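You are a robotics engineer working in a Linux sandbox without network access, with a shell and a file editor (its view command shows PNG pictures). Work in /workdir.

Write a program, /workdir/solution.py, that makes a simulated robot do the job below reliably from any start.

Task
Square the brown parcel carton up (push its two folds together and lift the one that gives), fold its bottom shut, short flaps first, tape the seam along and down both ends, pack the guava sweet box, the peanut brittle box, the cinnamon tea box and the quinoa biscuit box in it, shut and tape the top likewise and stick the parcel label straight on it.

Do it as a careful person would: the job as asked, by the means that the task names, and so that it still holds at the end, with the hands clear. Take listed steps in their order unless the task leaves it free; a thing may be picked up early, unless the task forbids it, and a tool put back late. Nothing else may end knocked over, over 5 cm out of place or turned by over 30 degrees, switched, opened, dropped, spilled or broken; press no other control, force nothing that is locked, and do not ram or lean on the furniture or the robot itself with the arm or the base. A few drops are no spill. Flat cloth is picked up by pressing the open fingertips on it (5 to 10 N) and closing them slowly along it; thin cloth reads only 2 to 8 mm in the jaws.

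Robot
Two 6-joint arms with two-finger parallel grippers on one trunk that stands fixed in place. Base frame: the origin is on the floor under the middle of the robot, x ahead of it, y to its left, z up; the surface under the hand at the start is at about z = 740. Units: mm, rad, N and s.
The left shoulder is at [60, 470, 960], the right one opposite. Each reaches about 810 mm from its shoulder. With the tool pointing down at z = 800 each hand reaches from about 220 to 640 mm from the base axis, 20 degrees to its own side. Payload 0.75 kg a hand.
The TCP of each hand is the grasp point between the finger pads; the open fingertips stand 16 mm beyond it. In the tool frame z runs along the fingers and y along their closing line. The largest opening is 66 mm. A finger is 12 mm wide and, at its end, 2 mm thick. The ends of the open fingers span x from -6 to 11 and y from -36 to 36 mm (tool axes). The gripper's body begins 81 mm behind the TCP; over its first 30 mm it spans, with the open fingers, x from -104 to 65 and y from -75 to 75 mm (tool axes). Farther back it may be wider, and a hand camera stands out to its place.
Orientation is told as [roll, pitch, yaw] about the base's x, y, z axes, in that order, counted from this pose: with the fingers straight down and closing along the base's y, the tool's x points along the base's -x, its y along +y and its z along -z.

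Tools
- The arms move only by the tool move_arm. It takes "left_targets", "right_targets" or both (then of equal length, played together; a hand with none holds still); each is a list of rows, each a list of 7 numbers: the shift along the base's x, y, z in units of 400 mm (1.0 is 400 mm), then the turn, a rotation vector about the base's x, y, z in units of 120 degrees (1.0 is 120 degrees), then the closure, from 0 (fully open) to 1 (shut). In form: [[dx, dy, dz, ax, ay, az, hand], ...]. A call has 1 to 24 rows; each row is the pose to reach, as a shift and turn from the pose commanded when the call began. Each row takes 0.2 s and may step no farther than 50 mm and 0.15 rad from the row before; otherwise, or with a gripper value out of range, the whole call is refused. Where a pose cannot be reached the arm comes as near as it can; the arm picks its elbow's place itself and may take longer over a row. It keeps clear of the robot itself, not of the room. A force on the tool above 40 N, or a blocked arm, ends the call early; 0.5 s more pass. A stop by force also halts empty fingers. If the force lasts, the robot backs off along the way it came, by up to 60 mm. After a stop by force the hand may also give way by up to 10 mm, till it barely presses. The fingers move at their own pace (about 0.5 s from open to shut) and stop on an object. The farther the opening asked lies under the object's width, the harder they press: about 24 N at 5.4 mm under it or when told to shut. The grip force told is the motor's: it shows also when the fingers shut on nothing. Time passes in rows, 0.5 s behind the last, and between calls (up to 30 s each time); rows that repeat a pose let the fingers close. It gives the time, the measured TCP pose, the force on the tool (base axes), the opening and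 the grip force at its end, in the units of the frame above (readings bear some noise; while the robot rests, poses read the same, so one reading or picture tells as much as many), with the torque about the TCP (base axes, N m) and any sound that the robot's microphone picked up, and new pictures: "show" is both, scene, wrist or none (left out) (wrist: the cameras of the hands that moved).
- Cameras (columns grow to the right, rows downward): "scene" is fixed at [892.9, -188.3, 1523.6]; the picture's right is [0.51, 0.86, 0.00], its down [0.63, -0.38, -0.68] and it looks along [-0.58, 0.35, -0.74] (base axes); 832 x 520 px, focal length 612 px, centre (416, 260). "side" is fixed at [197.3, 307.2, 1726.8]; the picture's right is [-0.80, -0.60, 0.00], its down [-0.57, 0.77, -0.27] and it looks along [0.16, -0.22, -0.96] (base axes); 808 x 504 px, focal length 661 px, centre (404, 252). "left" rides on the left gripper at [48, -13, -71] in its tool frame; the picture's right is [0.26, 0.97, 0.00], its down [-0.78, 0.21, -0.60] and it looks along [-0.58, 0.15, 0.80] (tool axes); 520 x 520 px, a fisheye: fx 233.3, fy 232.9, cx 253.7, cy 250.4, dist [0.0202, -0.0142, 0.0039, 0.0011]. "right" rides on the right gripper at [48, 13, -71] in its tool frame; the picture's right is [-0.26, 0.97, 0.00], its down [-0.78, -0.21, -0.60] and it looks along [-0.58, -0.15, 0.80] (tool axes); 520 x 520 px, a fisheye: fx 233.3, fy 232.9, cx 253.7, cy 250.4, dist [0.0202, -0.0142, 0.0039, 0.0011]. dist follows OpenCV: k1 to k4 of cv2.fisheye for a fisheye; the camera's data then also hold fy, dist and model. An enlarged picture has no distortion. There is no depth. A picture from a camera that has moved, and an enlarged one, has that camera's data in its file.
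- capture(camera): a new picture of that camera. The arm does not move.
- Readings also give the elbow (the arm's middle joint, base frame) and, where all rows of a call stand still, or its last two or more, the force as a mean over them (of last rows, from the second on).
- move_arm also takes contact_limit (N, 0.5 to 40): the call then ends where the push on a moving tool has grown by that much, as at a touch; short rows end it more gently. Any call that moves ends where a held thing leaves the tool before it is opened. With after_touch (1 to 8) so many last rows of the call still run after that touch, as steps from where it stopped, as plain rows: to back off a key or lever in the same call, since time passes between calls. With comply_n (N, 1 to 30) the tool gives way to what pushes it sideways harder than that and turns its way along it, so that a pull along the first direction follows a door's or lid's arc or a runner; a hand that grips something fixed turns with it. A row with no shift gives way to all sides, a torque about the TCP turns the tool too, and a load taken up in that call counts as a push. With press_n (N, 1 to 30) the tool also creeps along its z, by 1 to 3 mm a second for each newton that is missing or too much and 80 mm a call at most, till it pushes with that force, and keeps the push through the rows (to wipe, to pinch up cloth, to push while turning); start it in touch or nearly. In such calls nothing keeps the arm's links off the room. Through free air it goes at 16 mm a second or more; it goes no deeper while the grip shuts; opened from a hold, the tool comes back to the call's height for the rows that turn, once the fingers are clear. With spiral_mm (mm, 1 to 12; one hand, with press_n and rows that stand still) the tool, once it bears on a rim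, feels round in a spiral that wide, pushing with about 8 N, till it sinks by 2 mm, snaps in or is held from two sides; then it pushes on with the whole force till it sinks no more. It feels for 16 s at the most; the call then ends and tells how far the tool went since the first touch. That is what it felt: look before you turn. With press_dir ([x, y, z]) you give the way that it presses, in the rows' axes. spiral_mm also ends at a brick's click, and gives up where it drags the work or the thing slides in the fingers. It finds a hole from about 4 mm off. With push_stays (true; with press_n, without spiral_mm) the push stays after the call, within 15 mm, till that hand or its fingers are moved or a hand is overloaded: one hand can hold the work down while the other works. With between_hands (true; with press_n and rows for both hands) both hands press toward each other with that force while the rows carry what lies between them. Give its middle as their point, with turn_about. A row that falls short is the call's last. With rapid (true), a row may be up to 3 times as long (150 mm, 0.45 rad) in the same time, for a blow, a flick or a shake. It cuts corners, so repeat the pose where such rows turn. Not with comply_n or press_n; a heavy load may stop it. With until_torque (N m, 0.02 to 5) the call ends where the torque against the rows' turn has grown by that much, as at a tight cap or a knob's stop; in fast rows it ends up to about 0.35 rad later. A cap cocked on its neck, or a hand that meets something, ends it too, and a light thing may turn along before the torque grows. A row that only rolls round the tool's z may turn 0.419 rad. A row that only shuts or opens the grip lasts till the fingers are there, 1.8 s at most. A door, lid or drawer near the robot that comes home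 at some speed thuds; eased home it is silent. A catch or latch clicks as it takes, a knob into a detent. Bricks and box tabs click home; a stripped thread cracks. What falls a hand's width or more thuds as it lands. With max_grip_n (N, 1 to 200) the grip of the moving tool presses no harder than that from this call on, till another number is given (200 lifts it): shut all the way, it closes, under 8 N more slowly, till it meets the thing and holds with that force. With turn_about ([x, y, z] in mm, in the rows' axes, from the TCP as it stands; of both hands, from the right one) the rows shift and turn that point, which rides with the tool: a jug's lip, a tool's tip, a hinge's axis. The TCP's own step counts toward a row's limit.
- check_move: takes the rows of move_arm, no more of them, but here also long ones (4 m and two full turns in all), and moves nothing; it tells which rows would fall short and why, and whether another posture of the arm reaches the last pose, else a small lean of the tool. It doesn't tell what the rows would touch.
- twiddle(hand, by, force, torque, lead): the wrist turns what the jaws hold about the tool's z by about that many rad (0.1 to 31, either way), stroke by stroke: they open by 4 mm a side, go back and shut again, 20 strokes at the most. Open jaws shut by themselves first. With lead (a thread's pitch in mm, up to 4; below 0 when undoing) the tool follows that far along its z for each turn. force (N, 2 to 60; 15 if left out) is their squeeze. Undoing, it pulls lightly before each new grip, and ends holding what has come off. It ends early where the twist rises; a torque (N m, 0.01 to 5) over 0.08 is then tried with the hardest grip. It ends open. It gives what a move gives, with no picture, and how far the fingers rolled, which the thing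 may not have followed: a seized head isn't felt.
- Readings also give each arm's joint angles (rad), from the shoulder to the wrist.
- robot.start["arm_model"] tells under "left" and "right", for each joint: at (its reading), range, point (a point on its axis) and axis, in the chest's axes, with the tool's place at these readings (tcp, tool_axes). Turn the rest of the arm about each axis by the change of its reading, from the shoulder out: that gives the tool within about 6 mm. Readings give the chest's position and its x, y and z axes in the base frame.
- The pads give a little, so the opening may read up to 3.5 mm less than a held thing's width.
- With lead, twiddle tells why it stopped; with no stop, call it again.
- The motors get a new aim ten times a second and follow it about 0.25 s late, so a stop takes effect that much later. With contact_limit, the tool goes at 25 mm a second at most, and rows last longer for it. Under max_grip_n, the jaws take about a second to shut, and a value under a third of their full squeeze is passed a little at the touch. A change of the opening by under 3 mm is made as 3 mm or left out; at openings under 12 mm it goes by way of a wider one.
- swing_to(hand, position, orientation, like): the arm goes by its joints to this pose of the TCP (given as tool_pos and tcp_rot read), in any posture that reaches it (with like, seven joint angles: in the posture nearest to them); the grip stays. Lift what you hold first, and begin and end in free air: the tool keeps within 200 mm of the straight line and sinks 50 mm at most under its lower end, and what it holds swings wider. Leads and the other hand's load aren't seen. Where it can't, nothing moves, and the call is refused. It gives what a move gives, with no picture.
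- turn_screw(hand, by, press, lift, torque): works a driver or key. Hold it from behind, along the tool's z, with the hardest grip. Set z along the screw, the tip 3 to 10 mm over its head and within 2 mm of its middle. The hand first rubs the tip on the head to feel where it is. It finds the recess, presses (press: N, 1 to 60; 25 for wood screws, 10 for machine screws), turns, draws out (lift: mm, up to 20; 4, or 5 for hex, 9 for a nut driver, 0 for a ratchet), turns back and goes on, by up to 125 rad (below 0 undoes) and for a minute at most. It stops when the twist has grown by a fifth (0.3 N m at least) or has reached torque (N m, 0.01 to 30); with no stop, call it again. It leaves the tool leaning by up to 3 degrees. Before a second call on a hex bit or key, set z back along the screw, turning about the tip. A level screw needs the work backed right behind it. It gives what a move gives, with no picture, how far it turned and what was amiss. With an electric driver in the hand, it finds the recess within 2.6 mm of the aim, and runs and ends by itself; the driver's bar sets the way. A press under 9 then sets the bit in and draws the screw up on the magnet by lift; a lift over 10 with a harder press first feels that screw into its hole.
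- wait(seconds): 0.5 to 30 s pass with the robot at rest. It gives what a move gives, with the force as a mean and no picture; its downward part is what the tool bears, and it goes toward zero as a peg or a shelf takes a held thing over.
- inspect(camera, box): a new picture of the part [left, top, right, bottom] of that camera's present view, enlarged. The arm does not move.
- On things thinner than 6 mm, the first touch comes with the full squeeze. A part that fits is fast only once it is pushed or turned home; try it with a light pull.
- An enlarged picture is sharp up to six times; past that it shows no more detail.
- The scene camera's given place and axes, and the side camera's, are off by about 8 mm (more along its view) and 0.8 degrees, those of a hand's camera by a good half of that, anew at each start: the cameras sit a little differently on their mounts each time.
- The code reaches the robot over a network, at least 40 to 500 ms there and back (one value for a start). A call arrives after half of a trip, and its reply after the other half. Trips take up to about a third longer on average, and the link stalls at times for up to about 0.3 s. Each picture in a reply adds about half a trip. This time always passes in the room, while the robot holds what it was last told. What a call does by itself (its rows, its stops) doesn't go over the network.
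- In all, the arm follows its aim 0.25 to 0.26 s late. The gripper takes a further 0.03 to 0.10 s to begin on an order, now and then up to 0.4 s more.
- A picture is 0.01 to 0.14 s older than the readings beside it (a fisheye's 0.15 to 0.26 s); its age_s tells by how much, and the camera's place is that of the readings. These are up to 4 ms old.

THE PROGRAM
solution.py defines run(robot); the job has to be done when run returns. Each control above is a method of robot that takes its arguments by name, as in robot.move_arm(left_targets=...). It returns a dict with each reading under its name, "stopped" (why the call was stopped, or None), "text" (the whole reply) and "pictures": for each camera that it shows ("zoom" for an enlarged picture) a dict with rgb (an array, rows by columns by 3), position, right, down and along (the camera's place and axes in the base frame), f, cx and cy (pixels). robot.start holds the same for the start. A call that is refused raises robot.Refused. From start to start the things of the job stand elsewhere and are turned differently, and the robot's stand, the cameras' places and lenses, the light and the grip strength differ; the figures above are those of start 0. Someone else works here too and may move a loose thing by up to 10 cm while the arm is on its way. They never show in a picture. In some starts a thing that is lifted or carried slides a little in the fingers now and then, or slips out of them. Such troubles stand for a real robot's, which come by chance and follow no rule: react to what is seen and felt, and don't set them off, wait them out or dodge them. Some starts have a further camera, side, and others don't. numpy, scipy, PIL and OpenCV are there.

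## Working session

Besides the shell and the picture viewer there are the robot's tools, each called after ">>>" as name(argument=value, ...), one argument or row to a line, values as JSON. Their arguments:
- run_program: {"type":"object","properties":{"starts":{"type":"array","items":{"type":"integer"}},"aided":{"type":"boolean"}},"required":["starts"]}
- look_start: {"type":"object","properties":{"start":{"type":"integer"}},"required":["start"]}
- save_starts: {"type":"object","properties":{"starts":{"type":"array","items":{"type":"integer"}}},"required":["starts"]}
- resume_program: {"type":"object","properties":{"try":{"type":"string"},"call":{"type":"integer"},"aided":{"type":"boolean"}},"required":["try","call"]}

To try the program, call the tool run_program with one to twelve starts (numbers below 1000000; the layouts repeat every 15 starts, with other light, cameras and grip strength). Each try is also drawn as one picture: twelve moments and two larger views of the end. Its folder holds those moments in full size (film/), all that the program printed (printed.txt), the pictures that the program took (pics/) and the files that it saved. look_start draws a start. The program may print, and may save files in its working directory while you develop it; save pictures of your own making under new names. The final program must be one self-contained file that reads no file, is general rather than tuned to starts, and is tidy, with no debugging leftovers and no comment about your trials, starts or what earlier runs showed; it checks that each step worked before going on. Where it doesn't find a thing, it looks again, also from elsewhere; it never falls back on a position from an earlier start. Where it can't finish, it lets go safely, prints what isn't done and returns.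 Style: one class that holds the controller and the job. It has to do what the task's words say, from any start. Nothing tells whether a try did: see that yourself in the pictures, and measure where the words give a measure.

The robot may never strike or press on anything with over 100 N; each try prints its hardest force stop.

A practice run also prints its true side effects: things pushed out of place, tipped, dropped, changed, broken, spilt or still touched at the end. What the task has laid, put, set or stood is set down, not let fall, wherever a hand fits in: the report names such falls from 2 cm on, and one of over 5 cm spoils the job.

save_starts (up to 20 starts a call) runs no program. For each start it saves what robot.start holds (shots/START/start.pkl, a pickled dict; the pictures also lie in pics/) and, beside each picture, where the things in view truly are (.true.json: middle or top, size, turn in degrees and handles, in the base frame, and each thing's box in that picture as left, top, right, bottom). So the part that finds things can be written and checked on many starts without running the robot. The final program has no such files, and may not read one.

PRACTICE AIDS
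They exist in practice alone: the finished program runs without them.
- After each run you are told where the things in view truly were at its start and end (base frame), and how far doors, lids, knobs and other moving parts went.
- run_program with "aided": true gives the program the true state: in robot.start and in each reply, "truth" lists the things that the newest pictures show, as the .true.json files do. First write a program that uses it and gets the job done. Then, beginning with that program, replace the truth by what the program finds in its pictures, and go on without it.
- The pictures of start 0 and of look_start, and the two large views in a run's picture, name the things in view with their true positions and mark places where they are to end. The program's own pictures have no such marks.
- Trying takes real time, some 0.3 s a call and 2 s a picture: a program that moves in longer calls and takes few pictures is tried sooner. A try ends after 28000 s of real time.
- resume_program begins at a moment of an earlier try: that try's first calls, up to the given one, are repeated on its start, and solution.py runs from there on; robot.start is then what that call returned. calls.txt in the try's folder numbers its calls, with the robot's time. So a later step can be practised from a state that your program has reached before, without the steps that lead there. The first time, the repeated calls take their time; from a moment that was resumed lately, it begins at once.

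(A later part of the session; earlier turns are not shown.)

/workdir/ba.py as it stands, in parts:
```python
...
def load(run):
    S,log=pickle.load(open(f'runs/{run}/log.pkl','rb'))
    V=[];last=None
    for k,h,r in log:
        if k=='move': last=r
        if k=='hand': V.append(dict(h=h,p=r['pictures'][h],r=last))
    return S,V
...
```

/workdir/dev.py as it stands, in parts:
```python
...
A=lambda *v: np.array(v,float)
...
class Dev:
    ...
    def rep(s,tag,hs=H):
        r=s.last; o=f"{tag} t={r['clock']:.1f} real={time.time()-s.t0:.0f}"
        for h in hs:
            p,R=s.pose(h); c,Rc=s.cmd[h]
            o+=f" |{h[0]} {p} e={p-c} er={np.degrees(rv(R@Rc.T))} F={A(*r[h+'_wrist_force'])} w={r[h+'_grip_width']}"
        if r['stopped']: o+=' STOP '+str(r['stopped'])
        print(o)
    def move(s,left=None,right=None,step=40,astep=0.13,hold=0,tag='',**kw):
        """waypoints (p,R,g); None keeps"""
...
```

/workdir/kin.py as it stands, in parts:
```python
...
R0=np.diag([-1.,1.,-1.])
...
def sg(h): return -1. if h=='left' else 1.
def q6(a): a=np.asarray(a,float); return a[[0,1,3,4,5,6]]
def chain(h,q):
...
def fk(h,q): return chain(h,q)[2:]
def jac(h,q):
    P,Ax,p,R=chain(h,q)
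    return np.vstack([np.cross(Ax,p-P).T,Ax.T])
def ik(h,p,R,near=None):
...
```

```bash
cd /workdir; python3 ba.py 009_start11 > /tmp/ba11.txt; cat > fitm.py <<'EOF'
import pickle, sys, numpy as np
from kin import *
from scipy.optimize import least_squares
np.set_printoptions(precision=2,suppress=True,linewidth=200)
def grav(h,q):
    P,Ax,p,R=chain(h,q)
    ms=[((P[1]+P[2])/2,1.0,1),((P[2]+P[3])/2,.8,2),(P[3]+R[:,2]*80-R[:,0]*10,.9,5)]
    return np.array([sum(Ax[j]@np.cross(c-P[j],[0,0,-9.81e-3*m]) for c,m,l in ms if l>=j) for j in range(6)])
for run in sys.argv[1:]:
  D=[o for o in pickle.load(open(f'runs/{run}/ba.pkl','rb')) if o[-1]>400]
  Q=[ik(o[0],o[2],o[3],o[1]) for o in D]; G=[grav(o[0],q) for o,q in zip(D,Q)]
  for model in ('off','off+grav','off+grav+base'):
    def res(x):
        out=[]
        for o,q,g in zip(D,Q,G):
            y=x[7:31] if o[0]=='left' else x[31:]
            p,R=fk(o[0],q+y[:6]+(y[12:18]*g if 'grav' in model else 0))
            if 'base' in model:
                b=np.array([60,-470*sg(o[0]),960]); B=Rot.from_rotvec(y[18:21]).as_matrix(); p=b+B@(p-b)+y[21:24]*200; R=B@R
            p=p+R@y[6:9]*200; R=R@Rot.from_rotvec(y[9:12]).as_matrix()
            Gm=Rot.from_rotvec(x[:3]).as_matrix(); c=np.array([400,0,900])
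            pt=c+(1+x[6])*Gm@(o[4]-c)+x[3:6]*200
            out+=[(p-pt)/1.,np.degrees(Rot.from_matrix(R@(Gm@o[5]).T).as_rotvec())/.15]
        return np.r_[np.concatenate(out),x/0.1]
    s=least_squares(res,np.zeros(55),loss='soft_l1'); r=s.fun[:-55].reshape(-1,6); x=s.x
    print(run,model,'pos rms',np.sqrt((r[:,:3]**2).mean(0)),'rot rms',np.sqrt((r[:,3:]**2).mean(0))*.15,'G',np.degrees(x[:3]),x[3:6]*200,x[6].round(3))
    for y in (x[7:31],x[31:]): print('    off',np.degrees(y[:6]),'he',y[6:9]*200,np.degrees(y[9:12]),'c',np.degrees(y[12:18]),'base',np.degrees(y[18:21]),y[21:24]*200)
EOF
python3 fitm.py 009_start1 009_start11; sed -n 2,8p /tmp/ba11.txt; sed -n 19,25p /tmp/ba11.txt
```

```text
009_start1 off pos rms [0.38 0.41 0.42] rot rms [0.12 0.08 0.14] G [-0.87  0.14  0.01] [-0.   -2.43 -1.31] -0.001
    off [-0.26  0.4   0.04  2.07 -0.3   0.27] he [-1.56  2.84  2.21] [ 0.14  0.21 -0.27] c [ 0.  0. -0. -0.  0.  0.] base [-0. -0.  0.] [ 0. -0. -0.]
    off [ 0.55  0.37  0.08 -2.63  1.36  0.89] he [-0.53  3.08 -1.87] [-0.31  0.01  0.89] c [0. 0. 0. 0. 0. 0.] base [0. 0. 0.] [0. 0. 0.]
009_start1 off+grav pos rms [0.38 0.41 0.42] rot rms [0.11 0.07 0.14] G [-0.87  0.16 -0.01] [-0.27 -2.49 -1.56] -0.001
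    off [-0.24  0.34  0.11  2.07 -0.29  0.27] he [-1.58  2.85  2.33] [ 0.14  0.2  -0.27] c [-0.    0.01 -0.01  0.03  0.03  0.29] base [-0.  0.  0.] [-0. -0.  0.]
    off [ 0.57  0.31  0.09 -2.64  1.35  0.91] he [-0.58  3.09 -1.77] [-0.32 -0.01  0.91] c [-0.    0.01  0.02  0.23  0.04 -1.56] base [0. 0. 0.] [0. 0. 0.]
009_start1 off+grav+base pos rms [0.33 0.38 0.39] rot rms [0.11 0.08 0.13] G [-0.77 -0.11  0.03] [ 0.17 -1.4   0.24] 0.0
    off [-0.14  0.61  0.05  2.04 -0.32  0.28] he [-1.7   2.84  2.68] [ 0.13  0.22 -0.28] c [-0.    0.   -0.01  0.05  0.04  0.38] base [ 0.   -0.43  0.14] [-0.68  1.52  1.53]
    off [ 0.32 -0.    0.29 -2.64  1.45  0.92] he [-0.53  3.13 -2.59] [-0.33  0.01  0.92] c [ 0.    0.   -0.07 -0.1  -0.05 -0.45] base [-0.12  0.02  0.32] [ 0.51 -0.11 -1.77]
009_start11 off pos rms [0.29 0.32 0.34] rot rms [0.07 0.05 0.04] G [-0.21  0.65  0.08] [-2.09 -4.87 -0.09] 0.008
    off [ 0.28 -0.34  0.02 -0.06  0.14  1.29] he [0.71 1.35 0.76] [ 0.59 -0.21 -1.29] c [ 0.  0.  0.  0.  0. -0.] base [-0. -0.  0.] [-0.  0. -0.]
    off [-0.5  -0.22 -0.4   1.    2.24  0.11] he [ 0.41 -5.95  2.93] [ 0.23 -0.24  0.11] c [0. 0. 0. 0. 0. 0.] base [0. 0. 0.] [0. 0. 0.]
009_start11 off+grav pos rms [0.31 0.33 0.34] rot rms [0.06 0.05 0.04] G [-0.21  0.66  0.07] [-2.33 -4.84 -0.21] 0.008
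    off [ 0.28 -0.4   0.22 -0.05  0.16  1.29] he [0.7  1.37 0.85] [ 0.59 -0.22 -1.29] c [-0.    0.01 -0.05 -0.07 -0.04 -0.19] base [ 0.  0. -0.] [ 0.  0. -0.]
    off [-0.48 -0.24 -0.58  0.99  2.22  0.12] he [ 0.41 -5.93  2.89] [ 0.23 -0.24  0.12] c [-0.    0.    0.06  0.12 -0.14 -0.92] base [0. 0. 0.] [0. 0. 0.]
009_start11 off+grav+base pos rms [0.28 0.28 0.34] rot rms [0.03 0.03 0.04] G [-0.17  0.5   0.24] [-1.19 -2.7   0.62] 0.008
    off [ 0.07 -0.13  0.14 -0.06  0.16  1.31] he [0.73 1.38 0.75] [ 0.57 -0.21 -1.31] c [-0.    0.01 -0.03  0.03 -0.04 -0.2 ] base [-0.04 -0.43 -0.07] [-0.37  1.28  0.06]
    off [-0.18 -0.53 -0.32  0.87  2.29  0.12] he [ 0.46 -5.9   2.84] [ 0.22 -0.25  0.12] c [ 0.   -0.   -0.04 -0.15 -0.14  0.17] base [-0.09  0.21 -0.18] [ 1.56  1.41 -0.68]
inl 0.7872839722782701 0.0008466193447025398
l 1008 rot [-0.48 -0.87  2.17] tool [ 0.21 -0.97 -2.17] dTCP [2. 0. 2.] q [-0.1  0.   2.   0.   1.1 -0.4]
l 1339 rot [-0.43 -0.83  2.13] tool [ 0.13 -0.95 -2.12] dTCP [2. 2. 1.] q [ 0.1 -0.1  2.1  0.   1.1 -0.3]
l 558 rot [ 0.45 -1.38  2.25] tool [ 1.37 -0.33 -2.28] dTCP [-0. -2.  4.] q [ 0.1  0.3  1.5 -0.   1.4  1.8]
l 820 rot [ 0.23 -1.46  2.27] tool [ 1.26 -0.69 -2.3 ] dTCP [1. 1. 0.] q [ 0.5 -0.3  2.2 -0.   1.2  1.7]
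l 728 rot [ 0.12 -1.5   2.3 ] tool [ 1.23 -0.8  -2.32] dTCP [-0. -1.  0.] q [ 0.1 -0.3  2.2 -0.   1.3  1.1]
l 837 rot [-0.31 -0.68  2.28] tool [-0.23 -0.71 -2.28] dTCP [0. 4. 0.] q [0.8 0.2 1.6 0.  1.4 0.1]
r 1580 rot [-0.02  0.98 -0.96] tool [-0.11  0.97  0.97] dTCP [-4. -3.  0.] q [0.5 0.4 1.3 0.  1.4 0.4]
r 969 rot [ 0.25  1.08 -1.01] tool [-1.05 -0.4   0.99] dTCP [ 2.  3. -1.] q [ 0.6 -0.   1.8  0.   1.4 -1. ]
r 1416 rot [ 0.5   1.01 -1.02] tool [-1.06 -0.42  1.  ] dTCP [ 1.  4. -1.] q [ 0.5  0.1  1.7  0.   1.3 -1. ]
r 1732 rot [ 0.25  0.9  -0.93] tool [-0.86  0.35  0.94] dTCP [-1. -0. -1.] q [ 0.5  0.2  1.6  0.   1.4 -0.4]
r 1469 rot [-0.02  1.02 -0.99] tool [0.12 1.01 1.  ] dTCP [-6. -1. -3.] q [ 0.5 -0.2  1.9  0.   1.4  0.6]
r 1652 rot [-0.53  0.97 -0.94] tool [0.6  0.93 0.94] dTCP [-3. -4. -2.] q [0.8 0.1 1.6 0.  1.4 0.9]
r 1398 rot [-0.47  1.31 -0.75] tool [1.37 0.32 0.73] dTCP [-9. -3.  1.] q [ 0.7  0.7  0.8 -0.   1.6  1.7]
```

```bash
cd /workdir; cat > fitk.py <<'EOF'
import pickle, numpy as np
from kin import *
from scipy.optimize import least_squares
from fitm import grav
np.set_printoptions(precision=2,suppress=True,linewidth=200)
for run in ('009_start11','009_start1'):
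  S,log=pickle.load(open(f'runs/{run}/log.pkl','rb'))
  for h in ('left','right'):
    D=[]
    for k,cmd,r in log[:2+19*3]:
        if k!='move': continue
        p=np.array(r[h+'_tool_pos']); R=Rot.from_euler('xyz',r[h+'_tcp_rot']).as_matrix()@R0
        q=q6(r[h+'_joint angles']); qm=ik(h,p,R,q)
        J=jac(h,q); J[:3]/=1000
        D.append((cmd[h],qm,J.T@np.r_[r[h+'_wrist_force'],r[h+'_wrist_torque']],grav(h,q)))
    def res(x):
        return np.array([ik(h,c[0]+x[:3]*1000,c[1]@Rot.from_rotvec(x[3:6]).as_matrix(),q)-q+x[6:12]*t+x[12:18]*g for c,q,t,g in D])
    s=least_squares(lambda x:np.r_[res(x).ravel(),x*1e-2],np.zeros(18)); x=s.x
    print(run,h,'dp',x[:3]*1e3,'dR',x[3:6]*1e3,'start rot',S[h+'_tcp_rot'],'\n   K',1/x[6:12],'g',x[12:18]*1e3,'res mrad',res(x).std(0)*1e3, 'tau std',np.array([d[2] for d in D]).std(0))
EOF
sed -i 's/^for run in sys.argv\[1:\]:/for run in (sys.argv[1:] if __name__=="__main__" else []):/' fitm.py; python3 fitk.py
```

```text
009_start11 left dp [ 2.47 -0.2   5.89] dR [  5.29 -17.45  -1.79] start rot [0.005, 0.016, -0.001] 
   K [-837.78 -256.42  177.46 -289.81 -360.59  -75.54] g [ -0.    -0.12   3.97  21.13  18.97 -76.77] res mrad [3.36 5.77 4.73 3.41 3.34 5.51] tau std [0.27 0.38 1.64 0.12 0.88 0.02]
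009_start11 right dp [ 0.59 -0.07  9.35] dR [-21.55  -8.84   0.95] start rot [-0.016, 0.007, 0.005] 
   K [ 405.57  -66.28  207.32 -247.89 -316.85 -109.43] g [-0.    1.45  3.06 12.04  4.5  -8.85] res mrad [3.82 8.94 4.01 4.06 3.03 5.63] tau std [0.22 0.34 1.67 0.13 1.05 0.02]
009_start1 left dp [ 3.43 -1.11  3.99] dR [  3.24 -13.91  -0.76] start rot [0.001, 0.012, -0.002] 
   K [-503.22  294.46  182.77   96.54 -239.85  398.93] g [ -0.    -0.11   4.    13.02   7.24 -71.17] res mrad [3.77 6.45 2.81 3.5  3.99 5.09] tau std [0.31 0.38 1.4  0.11 0.81 0.03]
009_start1 right dp [ 3.89 -0.32  4.44] dR [  5.54 -15.45   0.64] start rot [0.01, 0.026, -0.003] 
   K [-297.22  -67.99  193.96  150.76 -593.47  -39.83] g [ -0.     1.61   3.38  10.65   3.55 -22.88] res mrad [3.21 8.69 4.26 3.14 2.77 3.25] tau std [0.38 0.51 1.91 0.17 1.22 0.03]
```

```bash
cd /workdir; cat > solution.py <<'EOF'
import sys; sys.path.insert(0,'/workdir')
from dev import *
from kin import *
def run(robot):
    d=Dev(robot); log=[]; Z=A(0,0,1)
    def sw(h,p,R):
        r=robot.swing_to(hand=h,position=list(map(float,p)),orientation=list(map(float,Rot.from_matrix(R@R0.T).as_euler('xyz')))); d.last=r; d.cmd[h]=(A(*p),R); d.rep('sw'); log.append(('sw',dict(d.cmd),r))
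    PL=A(340,520,900); PR=A(400,-330,900)
    sw('left',PL,R0); sw('right',PR,R0)
    q0={h:ik(h,*d.cmd[h]) for h in H}
    for s in (1,-1,1):
        for sv in ([1,1,1,1,1,1],[1,-1,1,-1,1,-1]):
            W={h:[(*fk(h,q0[h]+s*.07*A(*sv)),0),(*fk(h,q0[h]),0)] for h in H}
            r=d.move(left=W['left'],right=W['right']); log.append(('free',dict(d.cmd),r,s*A(*sv)))
            r=robot.wait(seconds=1.5); log.append(('wait',dict(d.cmd),r,s*A(*sv)))
    PL=A(300,470,800); PR=A(400,-290,800)
    d.move(left=(PL,R0,1),right=(PR,R0,1))
    for off in ([0,0,-30],[0,0,-42],[0,0,-48],[0,0,-54],[0,0,-60],[0,0,-66],[6,0,-66],[12,0,-66],[0,0,-66],[-10,0,-66],[0,0,-66],[0,8,-66],[0,16,-66],[0,-8,-66],[0,-16,-66],[0,0,-66],[0,0,-60],[0,0,-54],[0,0,-48],[0,0,-42],[0,0,-30]):
        r=d.move(left=(PL+off,),right=(PR+off,),step=10,hold=2); log.append(('press',dict(d.cmd),r,A(*off)))
        if r['stopped']: print(r['stopped']); break
    r=d.move(left=(PL+[0,0,-35],),press_n=3,hold=10,tag='pn'); print(r['text'])
    pickle.dump(log,open('log.pkl','wb'))
EOF
```

```text
(no output)
```

>>> run_program(
  starts=[11],
)

```text
start 11: the program ran to its end; ended at 37 s after 20 calls; force stops 1, the hardest at 59 N; side effects: none; picture: runs/010_start11/film.png
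truly, at the start (base frame, mm): brown parcel carton middle [372.0, 294.0, 742.0], turned -88.0 degrees; guava sweet box middle [328.0, -54.0, 768.0], turned -89.0 degrees; brown parcel carton inside top [328.0, 292.0, 818.0], turned -88.0 degrees; peanut brittle box middle [331.0, -166.0, 766.0], turned -89.0 degrees; cinnamon tea box middle [414.0, -52.0, 769.0], turned -89.0 degrees; quinoa biscuit box middle [417.0, -164.0, 767.0], turned -89.0 degrees; parcel label middle [533.0, -31.0, 815.0], turned -110.0 degrees; brown parcel carton left top flap middle [456.0, 332.0, 748.0], turned to 0.0 degrees (shut 90.0, open 0.0); brown parcel carton left wall middle [371.0, 329.0, 748.0], turned to 2.0 degrees (shut 90.0, open 0.0); brown parcel carton front top flap middle [461.0, 297.0, 742.0], turned to 0.0 degrees (shut 90.0, open 0.0); goods board middle [373.0, -109.0, 744.0], turned -89.0 degrees; brown parcel carton left bottom flap middle [286.0, 326.0, 748.0], turned to 0.0 degrees (shut 90.0, open 0.0); brown parcel carton back bottom flap middle [289.0, 141.0, 751.0], turned to 0.0 degrees (shut 90.0, open 0.0); brown parcel carton front bottom flap middle [283.0, 291.0, 742.0], turned to 0.0 degrees (shut 90.0, open 0.0); brown parcel carton back wall middle [378.0, 144.0, 751.0], turned to 178.0 degrees (shut 90.0, open 0.0); brown parcel carton back top flap middle [466.0, 147.0, 751.0], turned to 0.0 degrees (shut 90.0, open 0.0)
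truly, at the end (base frame, mm): guava sweet box middle [328.0, -54.0, 768.0], turned -89.0 degrees; brown parcel carton inside top [328.0, 292.0, 818.0], turned -88.0 degrees; peanut brittle box middle [331.0, -166.0, 766.0], turned -89.0 degrees; cinnamon tea box middle [414.0, -52.0, 769.0], turned -89.0 degrees; quinoa biscuit box middle [417.0, -164.0, 767.0], turned -89.0 degrees; parcel label middle [533.0, -31.0, 815.0], turned -110.0 degrees; brown parcel carton left bottom flap middle [286.0, 326.0, 748.0], turned to 0.0 degrees (shut 90.0, open 0.0); brown parcel carton left wall middle [371.0, 329.0, 748.0], turned to 2.0 degrees (shut 90.0, open 0.0); brown parcel carton front bottom flap middle [283.0, 291.0, 742.0], turned to 0.0 degrees (shut 90.0, open 0.0); goods board middle [373.0, -109.0, 744.0], turned -89.0 degrees; brown parcel carton left top flap middle [456.0, 332.0, 748.0], turned to 0.0 degrees (shut 90.0, open 0.0); red tape gun middle [458.0, 601.0, 769.0], turned -14.0 degrees; brown parcel carton front top flap middle [461.0, 297.0, 742.0], turned to 0.0 degrees (shut 90.0, open 0.0); label feeder middle [557.0, -40.0, 777.0], turned -110.0 degrees; brown parcel carton back bottom flap middle [289.0, 141.0, 751.0], turned to 0.0 degrees (shut 90.0, open 0.0); brown parcel carton back wall middle [378.0, 144.0, 751.0], turned to 178.0 degrees (shut 90.0, open 0.0)
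truly, parts that move: brown parcel carton left top flap turns from 90 (shut) to 0 (open) degrees: 0 at the start, 0 to 0 on the way, 0 at the end; brown parcel carton left wall turns from 90 (shut) to 0 (open) degrees: 2 at the start, 2 to 2 on the way, 2 at the end; brown parcel carton front top flap turns from 90 (shut) to 0 (open) degrees: 0 at the start, 0 to 0 on the way, 0 at the end; brown parcel carton left bottom flap turns from 90 (shut) to 0 (open) degrees: 0 at the start, 0 to 0 on the way, 0 at the end; brown parcel carton back bottom flap turns from 90 (shut) to 0 (open) degrees: 0 at the start, 0 to 0 on the way, 0 at the end; brown parcel carton front bottom flap turns from 90 (shut) to 0 (open) degrees: 0 at the start, 0 to 0 on the way, 0 at the end; brown parcel carton back wall turns from 90 (shut) to 0 (open) degrees: 178 at the start, 178 to 178 on the way, 178 at the end; brown parcel carton back top flap turns from 90 (shut) to 0 (open) degrees: 0 at the start, 0 to 0 on the way, 0 at the end
sw t=1.7 real=1 |l [339.  519.2 895. ] e=[-1.  -0.8 -5. ] er=[-0.3  1.2 -0.1] F=[ 4.8  0.9 -0.3] w=66.1 |r [ 288.2   -3.7 1038.4] e=[-0.1  0.1  0.1] er=[ 0.1  0.  -0. ] F=[-0.7 -3.4 -1.8] w=66.1
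sw t=4.1 real=3 |l [338.5 519.5 894.9] e=[-1.5 -0.5 -5.1] er=[-0.3  1.2 -0.1] F=[ 4.7  0.5 -0.8] w=66.1 |r [ 397.3 -329.4  890.6] e=[-2.7  0.6 -9.4] er=[-0.6  1.7 -0.2] F=[ 4.7  2.5 -1.2] w=66.1
stopped in row 2 (left hand): the force on the tool passed its limit at 59 N (the readings are from after the stop); the commanded pose is now the measured one
pn t=36.4 real=29 |l [298.6 468.  755.8] e=[-1.4 -2.  -9.2] er=[-0.2  0.1 -0.4] F=[-6.   1.8 15.1] w=0.0
clock: 36.4
left_tool_pos: [298.6, 468.0, 755.8]
left_tcp_rot: [0.002, 0.005, 0.002]
left_wrist_force: [-6.0, 1.8, 15.1]
left_mean force: [-2.2, 0.57, 2.96]
left_wrist_torque: [0.03, 0.12, 0.02]
left_grip_width: 0.0
left_grasp_force: 0.1
left_joint angles: [0.009, 0.251, 0.0, 2.524, -0.005, 0.372, 0.016]
left_elbow: [192.0, 469.1, 1236.0]
right_tool_pos: [399.0, -291.6, 756.0]
right_tcp_rot: [-0.005, 0.007, 0.0]
right_wrist_force: [-0.2, -0.1, 0.2]
right_mean force: [-1.16, -0.34, 2.75]
right_wrist_torque: [-0.07, 0.12, 0.0]
right_grip_width: 0.0
right_grasp_force: 18.5
right_joint angles: [0.485, 0.515, 0.0, 1.962, -0.002, 0.675, 0.485]
right_elbow: [237.0, -376.9, 1192.0]
left joints allow a turn about the tool's z of: [2.967, -2.967]
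chest position: [-0.1, -0.1, 960.0]
chest axes: [[1.0, 0.0, 0.0002], [0.0, 1.0, 0.0001], [-0.0002, -0.0001, 1.0]]
stops so far: 1, the hardest at 59 N
```

```bash
cd /workdir; cat > fitk2.py <<'EOF'
import pickle, glob, numpy as np
from kin import *
np.set_printoptions(precision=1,suppress=True,linewidth=200)
log=pickle.load(open(sorted(glob.glob('runs/*/log.pkl'))[-1],'rb'))
for h in('left','right'):
  for k,cmd,r,*x in log:
    if k=='sw' or (h=='right' and k=='wait'): continue
    p=np.array(r[h+'_tool_pos']); R=Rot.from_euler('xyz',r[h+'_tcp_rot']).as_matrix()@R0
    q=q6(r[h+'_joint angles']); qm=ik(h,p,R,q); qc=ik(h,*cmd[h],q); J=jac(h,q); J[:3]/=1000
    w=np.r_[r[h+'_wrist_force'],r[h+'_wrist_torque']]
    print(h[0],k,x[0].astype(int),'e',p-cmd[h][0],'eq',((qm-qc)*1e3).round().astype(int),'tau',J.T@w,'F',w[:3])
EOF
python3 fitk2.py
```

```text
l free [1 1 1 1 1 1] e [-8.4 -1.5 -9.3] eq [-1 17 19  2  2  5] tau [-0.   0.7  0.5  0.   0.1  0. ] F [ 0.3  0.  -2. ]
l wait [1 1 1 1 1 1] e [-7.  -1.1 -8.3] eq [-2 15 17  2  0  2] tau [-0.   0.6  0.8  0.   0.3  0. ] F [-0.8 -0.1 -1.4]
l free [ 1 -1  1 -1  1 -1] e [-7.6 -0.4 -4.6] eq [-2 -2 21 -2  0 -8] tau [ 0.2  0.5  1.9  0.   1.1 -0. ] F [-4.5 -1.4  0. ]
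l wait [ 1 -1  1 -1  1 -1] e [-5.5 -0.4 -4.5] eq [-1  4 14 -2  0 -5] tau [-0.1  0.5  1.8 -0.1  0.8 -0. ] F [-4.2 -0.2 -1. ]
l free [-1 -1 -1 -1 -1 -1] e [ 1.   1.7 -0.4] eq [ -1   0   2  -7 -10  -1] tau [ 0.2 -0.7 -0.9  0.  -0.3 -0. ] F [ 1.  -0.3  1.7]
l wait [-1 -1 -1 -1 -1 -1] e [ 0.   1.3 -1.1] eq [-2  0  4 -5 -9 -1] tau [ 0.1 -0.8 -0.9 -0.1 -0.2 -0.1] F [ 0.8 -0.1  2.2]
l free [-1  1 -1  1 -1  1] e [ 0.5  0.5 -5.8] eq [-3 21 -1  3 -8  4] tau [ 0.1  0.1 -1.5  0.  -1.1 -0. ] F [ 5.   0.7 -1.9]
l wait [-1  1 -1  1 -1  1] e [-0.5  0.2 -5.1] eq [-3 18  0  3 -3  3] tau [ 0.  -0.  -1.5  0.  -1.1 -0. ] F [ 4.6  0.8 -1.6]
l free [1 1 1 1 1 1] e [-7.4 -3.5 -8.4] eq [ 8 18 13  0  9 10] tau [-0.1  1.1  0.8 -0.   0.   0. ] F [ 0.3  0.3 -3.5]
l wait [1 1 1 1 1 1] e [-6.1 -3.1 -7.5] eq [ 7 18 10  0  8  9] tau [-0.1  0.9  0.7  0.   0.1  0. ] F [ 0.2  0.4 -2.9]
l free [ 1 -1  1 -1  1 -1] e [-7.  -1.3 -3.8] eq [ 4 -2 17 -7  5  1] tau [-0.   0.3  1.5 -0.   1.  -0. ] F [-4.  -0.6  0.5]
l wait [ 1 -1  1 -1  1 -1] e [-5.8 -0.9 -3.6] eq [ 3  1 14 -6  4  2] tau [ 0.2  0.3  1.3  0.1  0.8 -0. ] F [-3.1 -1.2  0. ]
l press [  0   0 -30] e [-0.1  0.4  0.1] eq [ 0  1 -3 -5  7  4] tau [-0.  -0.7 -0.8  0.  -0.1  0. ] F [ 1.2 -0.1  2.7]
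l press [  0   0 -42] e [-1.   0.1 -0.2] eq [ 1  2 -2 -5  8  8] tau [ 0.2 -0.5 -0.2  0.1  0.1  0. ] F [ 0.2 -0.9  2.3]
l press [  0   0 -48] e [-0.9  0.3  3.5] eq [  0 -14  -1  -5  22   7] tau [-0.5 -5.9  0.2 -0.1  1.6  0.1] F [-6.8  1.8 31.4]
l press [  0   0 -54] e [0. 0. 0.] eq [0 0 0 0 0 0] tau [-0.5 -0.8  0.6 -0.1  0.5  0. ] F [-2.3  1.7  5.7]
r free [1 1 1 1 1 1] e [ -8.   -1.8 -13. ] eq [ 1 26 14  5  7  4] tau [-0.1  1.2  0.7  0.   0.1  0. ] F [ 0.6  0.  -2.8]
r free [ 1 -1  1 -1  1 -1] e [-6.  -1.8 -5.3] eq [ 6  1 19 -9 -2  7] tau [ 0.3  0.4  1.8  0.1  1.1 -0. ] F [-4.7 -1.3  0. ]
r free [-1 -1 -1 -1 -1 -1] e [ 0.8 -0.8 -0.7] eq [-1  0  2 -4 -6  1] tau [ 0.  -0.8 -0.7 -0.1 -0.2 -0.1] F [0.4 0.1 1.7]
r free [-1  1 -1  1 -1  1] e [ 0.2 -0.8 -9.5] eq [-5 26 -1  5 -7  0] tau [ 0.2  0.2 -1.4  0.2 -1.1  0.1] F [ 4.2  2.4 -1.8]
r free [1 1 1 1 1 1] e [ -8.1  -1.1 -12.2] eq [ 6 24 14  0  6  7] tau [-0.1  1.1  0.4  0.  -0.2  0. ] F [ 1.2  0.3 -3. ]
r free [ 1 -1  1 -1  1 -1] e [-5.3 -2.3 -4.3] eq [ 1  3 13 -3  6 -7] tau [ 0.   0.1  1.3 -0.1  0.9 -0. ] F [-3.6 -1.6  0.7]
r press [  0   0 -30] e [-0.9 -1.6 -1.3] eq [-2  4 -1 -2  5 -1] tau [ 0.2 -1.  -0.6 -0.   0.  -0.1] F [0.3 0.6 2.8]
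r press [  0   0 -42] e [-1.  -1.8 -1.6] eq [-3  5 -1  0  7 -3] tau [ 0.  -0.8 -0.4 -0.1  0.1 -0.1] F [0.3 0.  2.3]
r press [  0   0 -48] e [-0.7 -1.6  3.7] eq [-2 -9 -1 -2 19 -1] tau [-0.1 -6.  -0.2 -0.1  1.8 -0. ] F [-6.6 -3.9 20.4]
r press [  0   0 -54] e [0. 0. 0.] eq [0 0 0 0 0 0] tau [ 0.1 -1.4 -0.   0.1  0.4  0. ] F [-1.9 -0.6  4.8]
```

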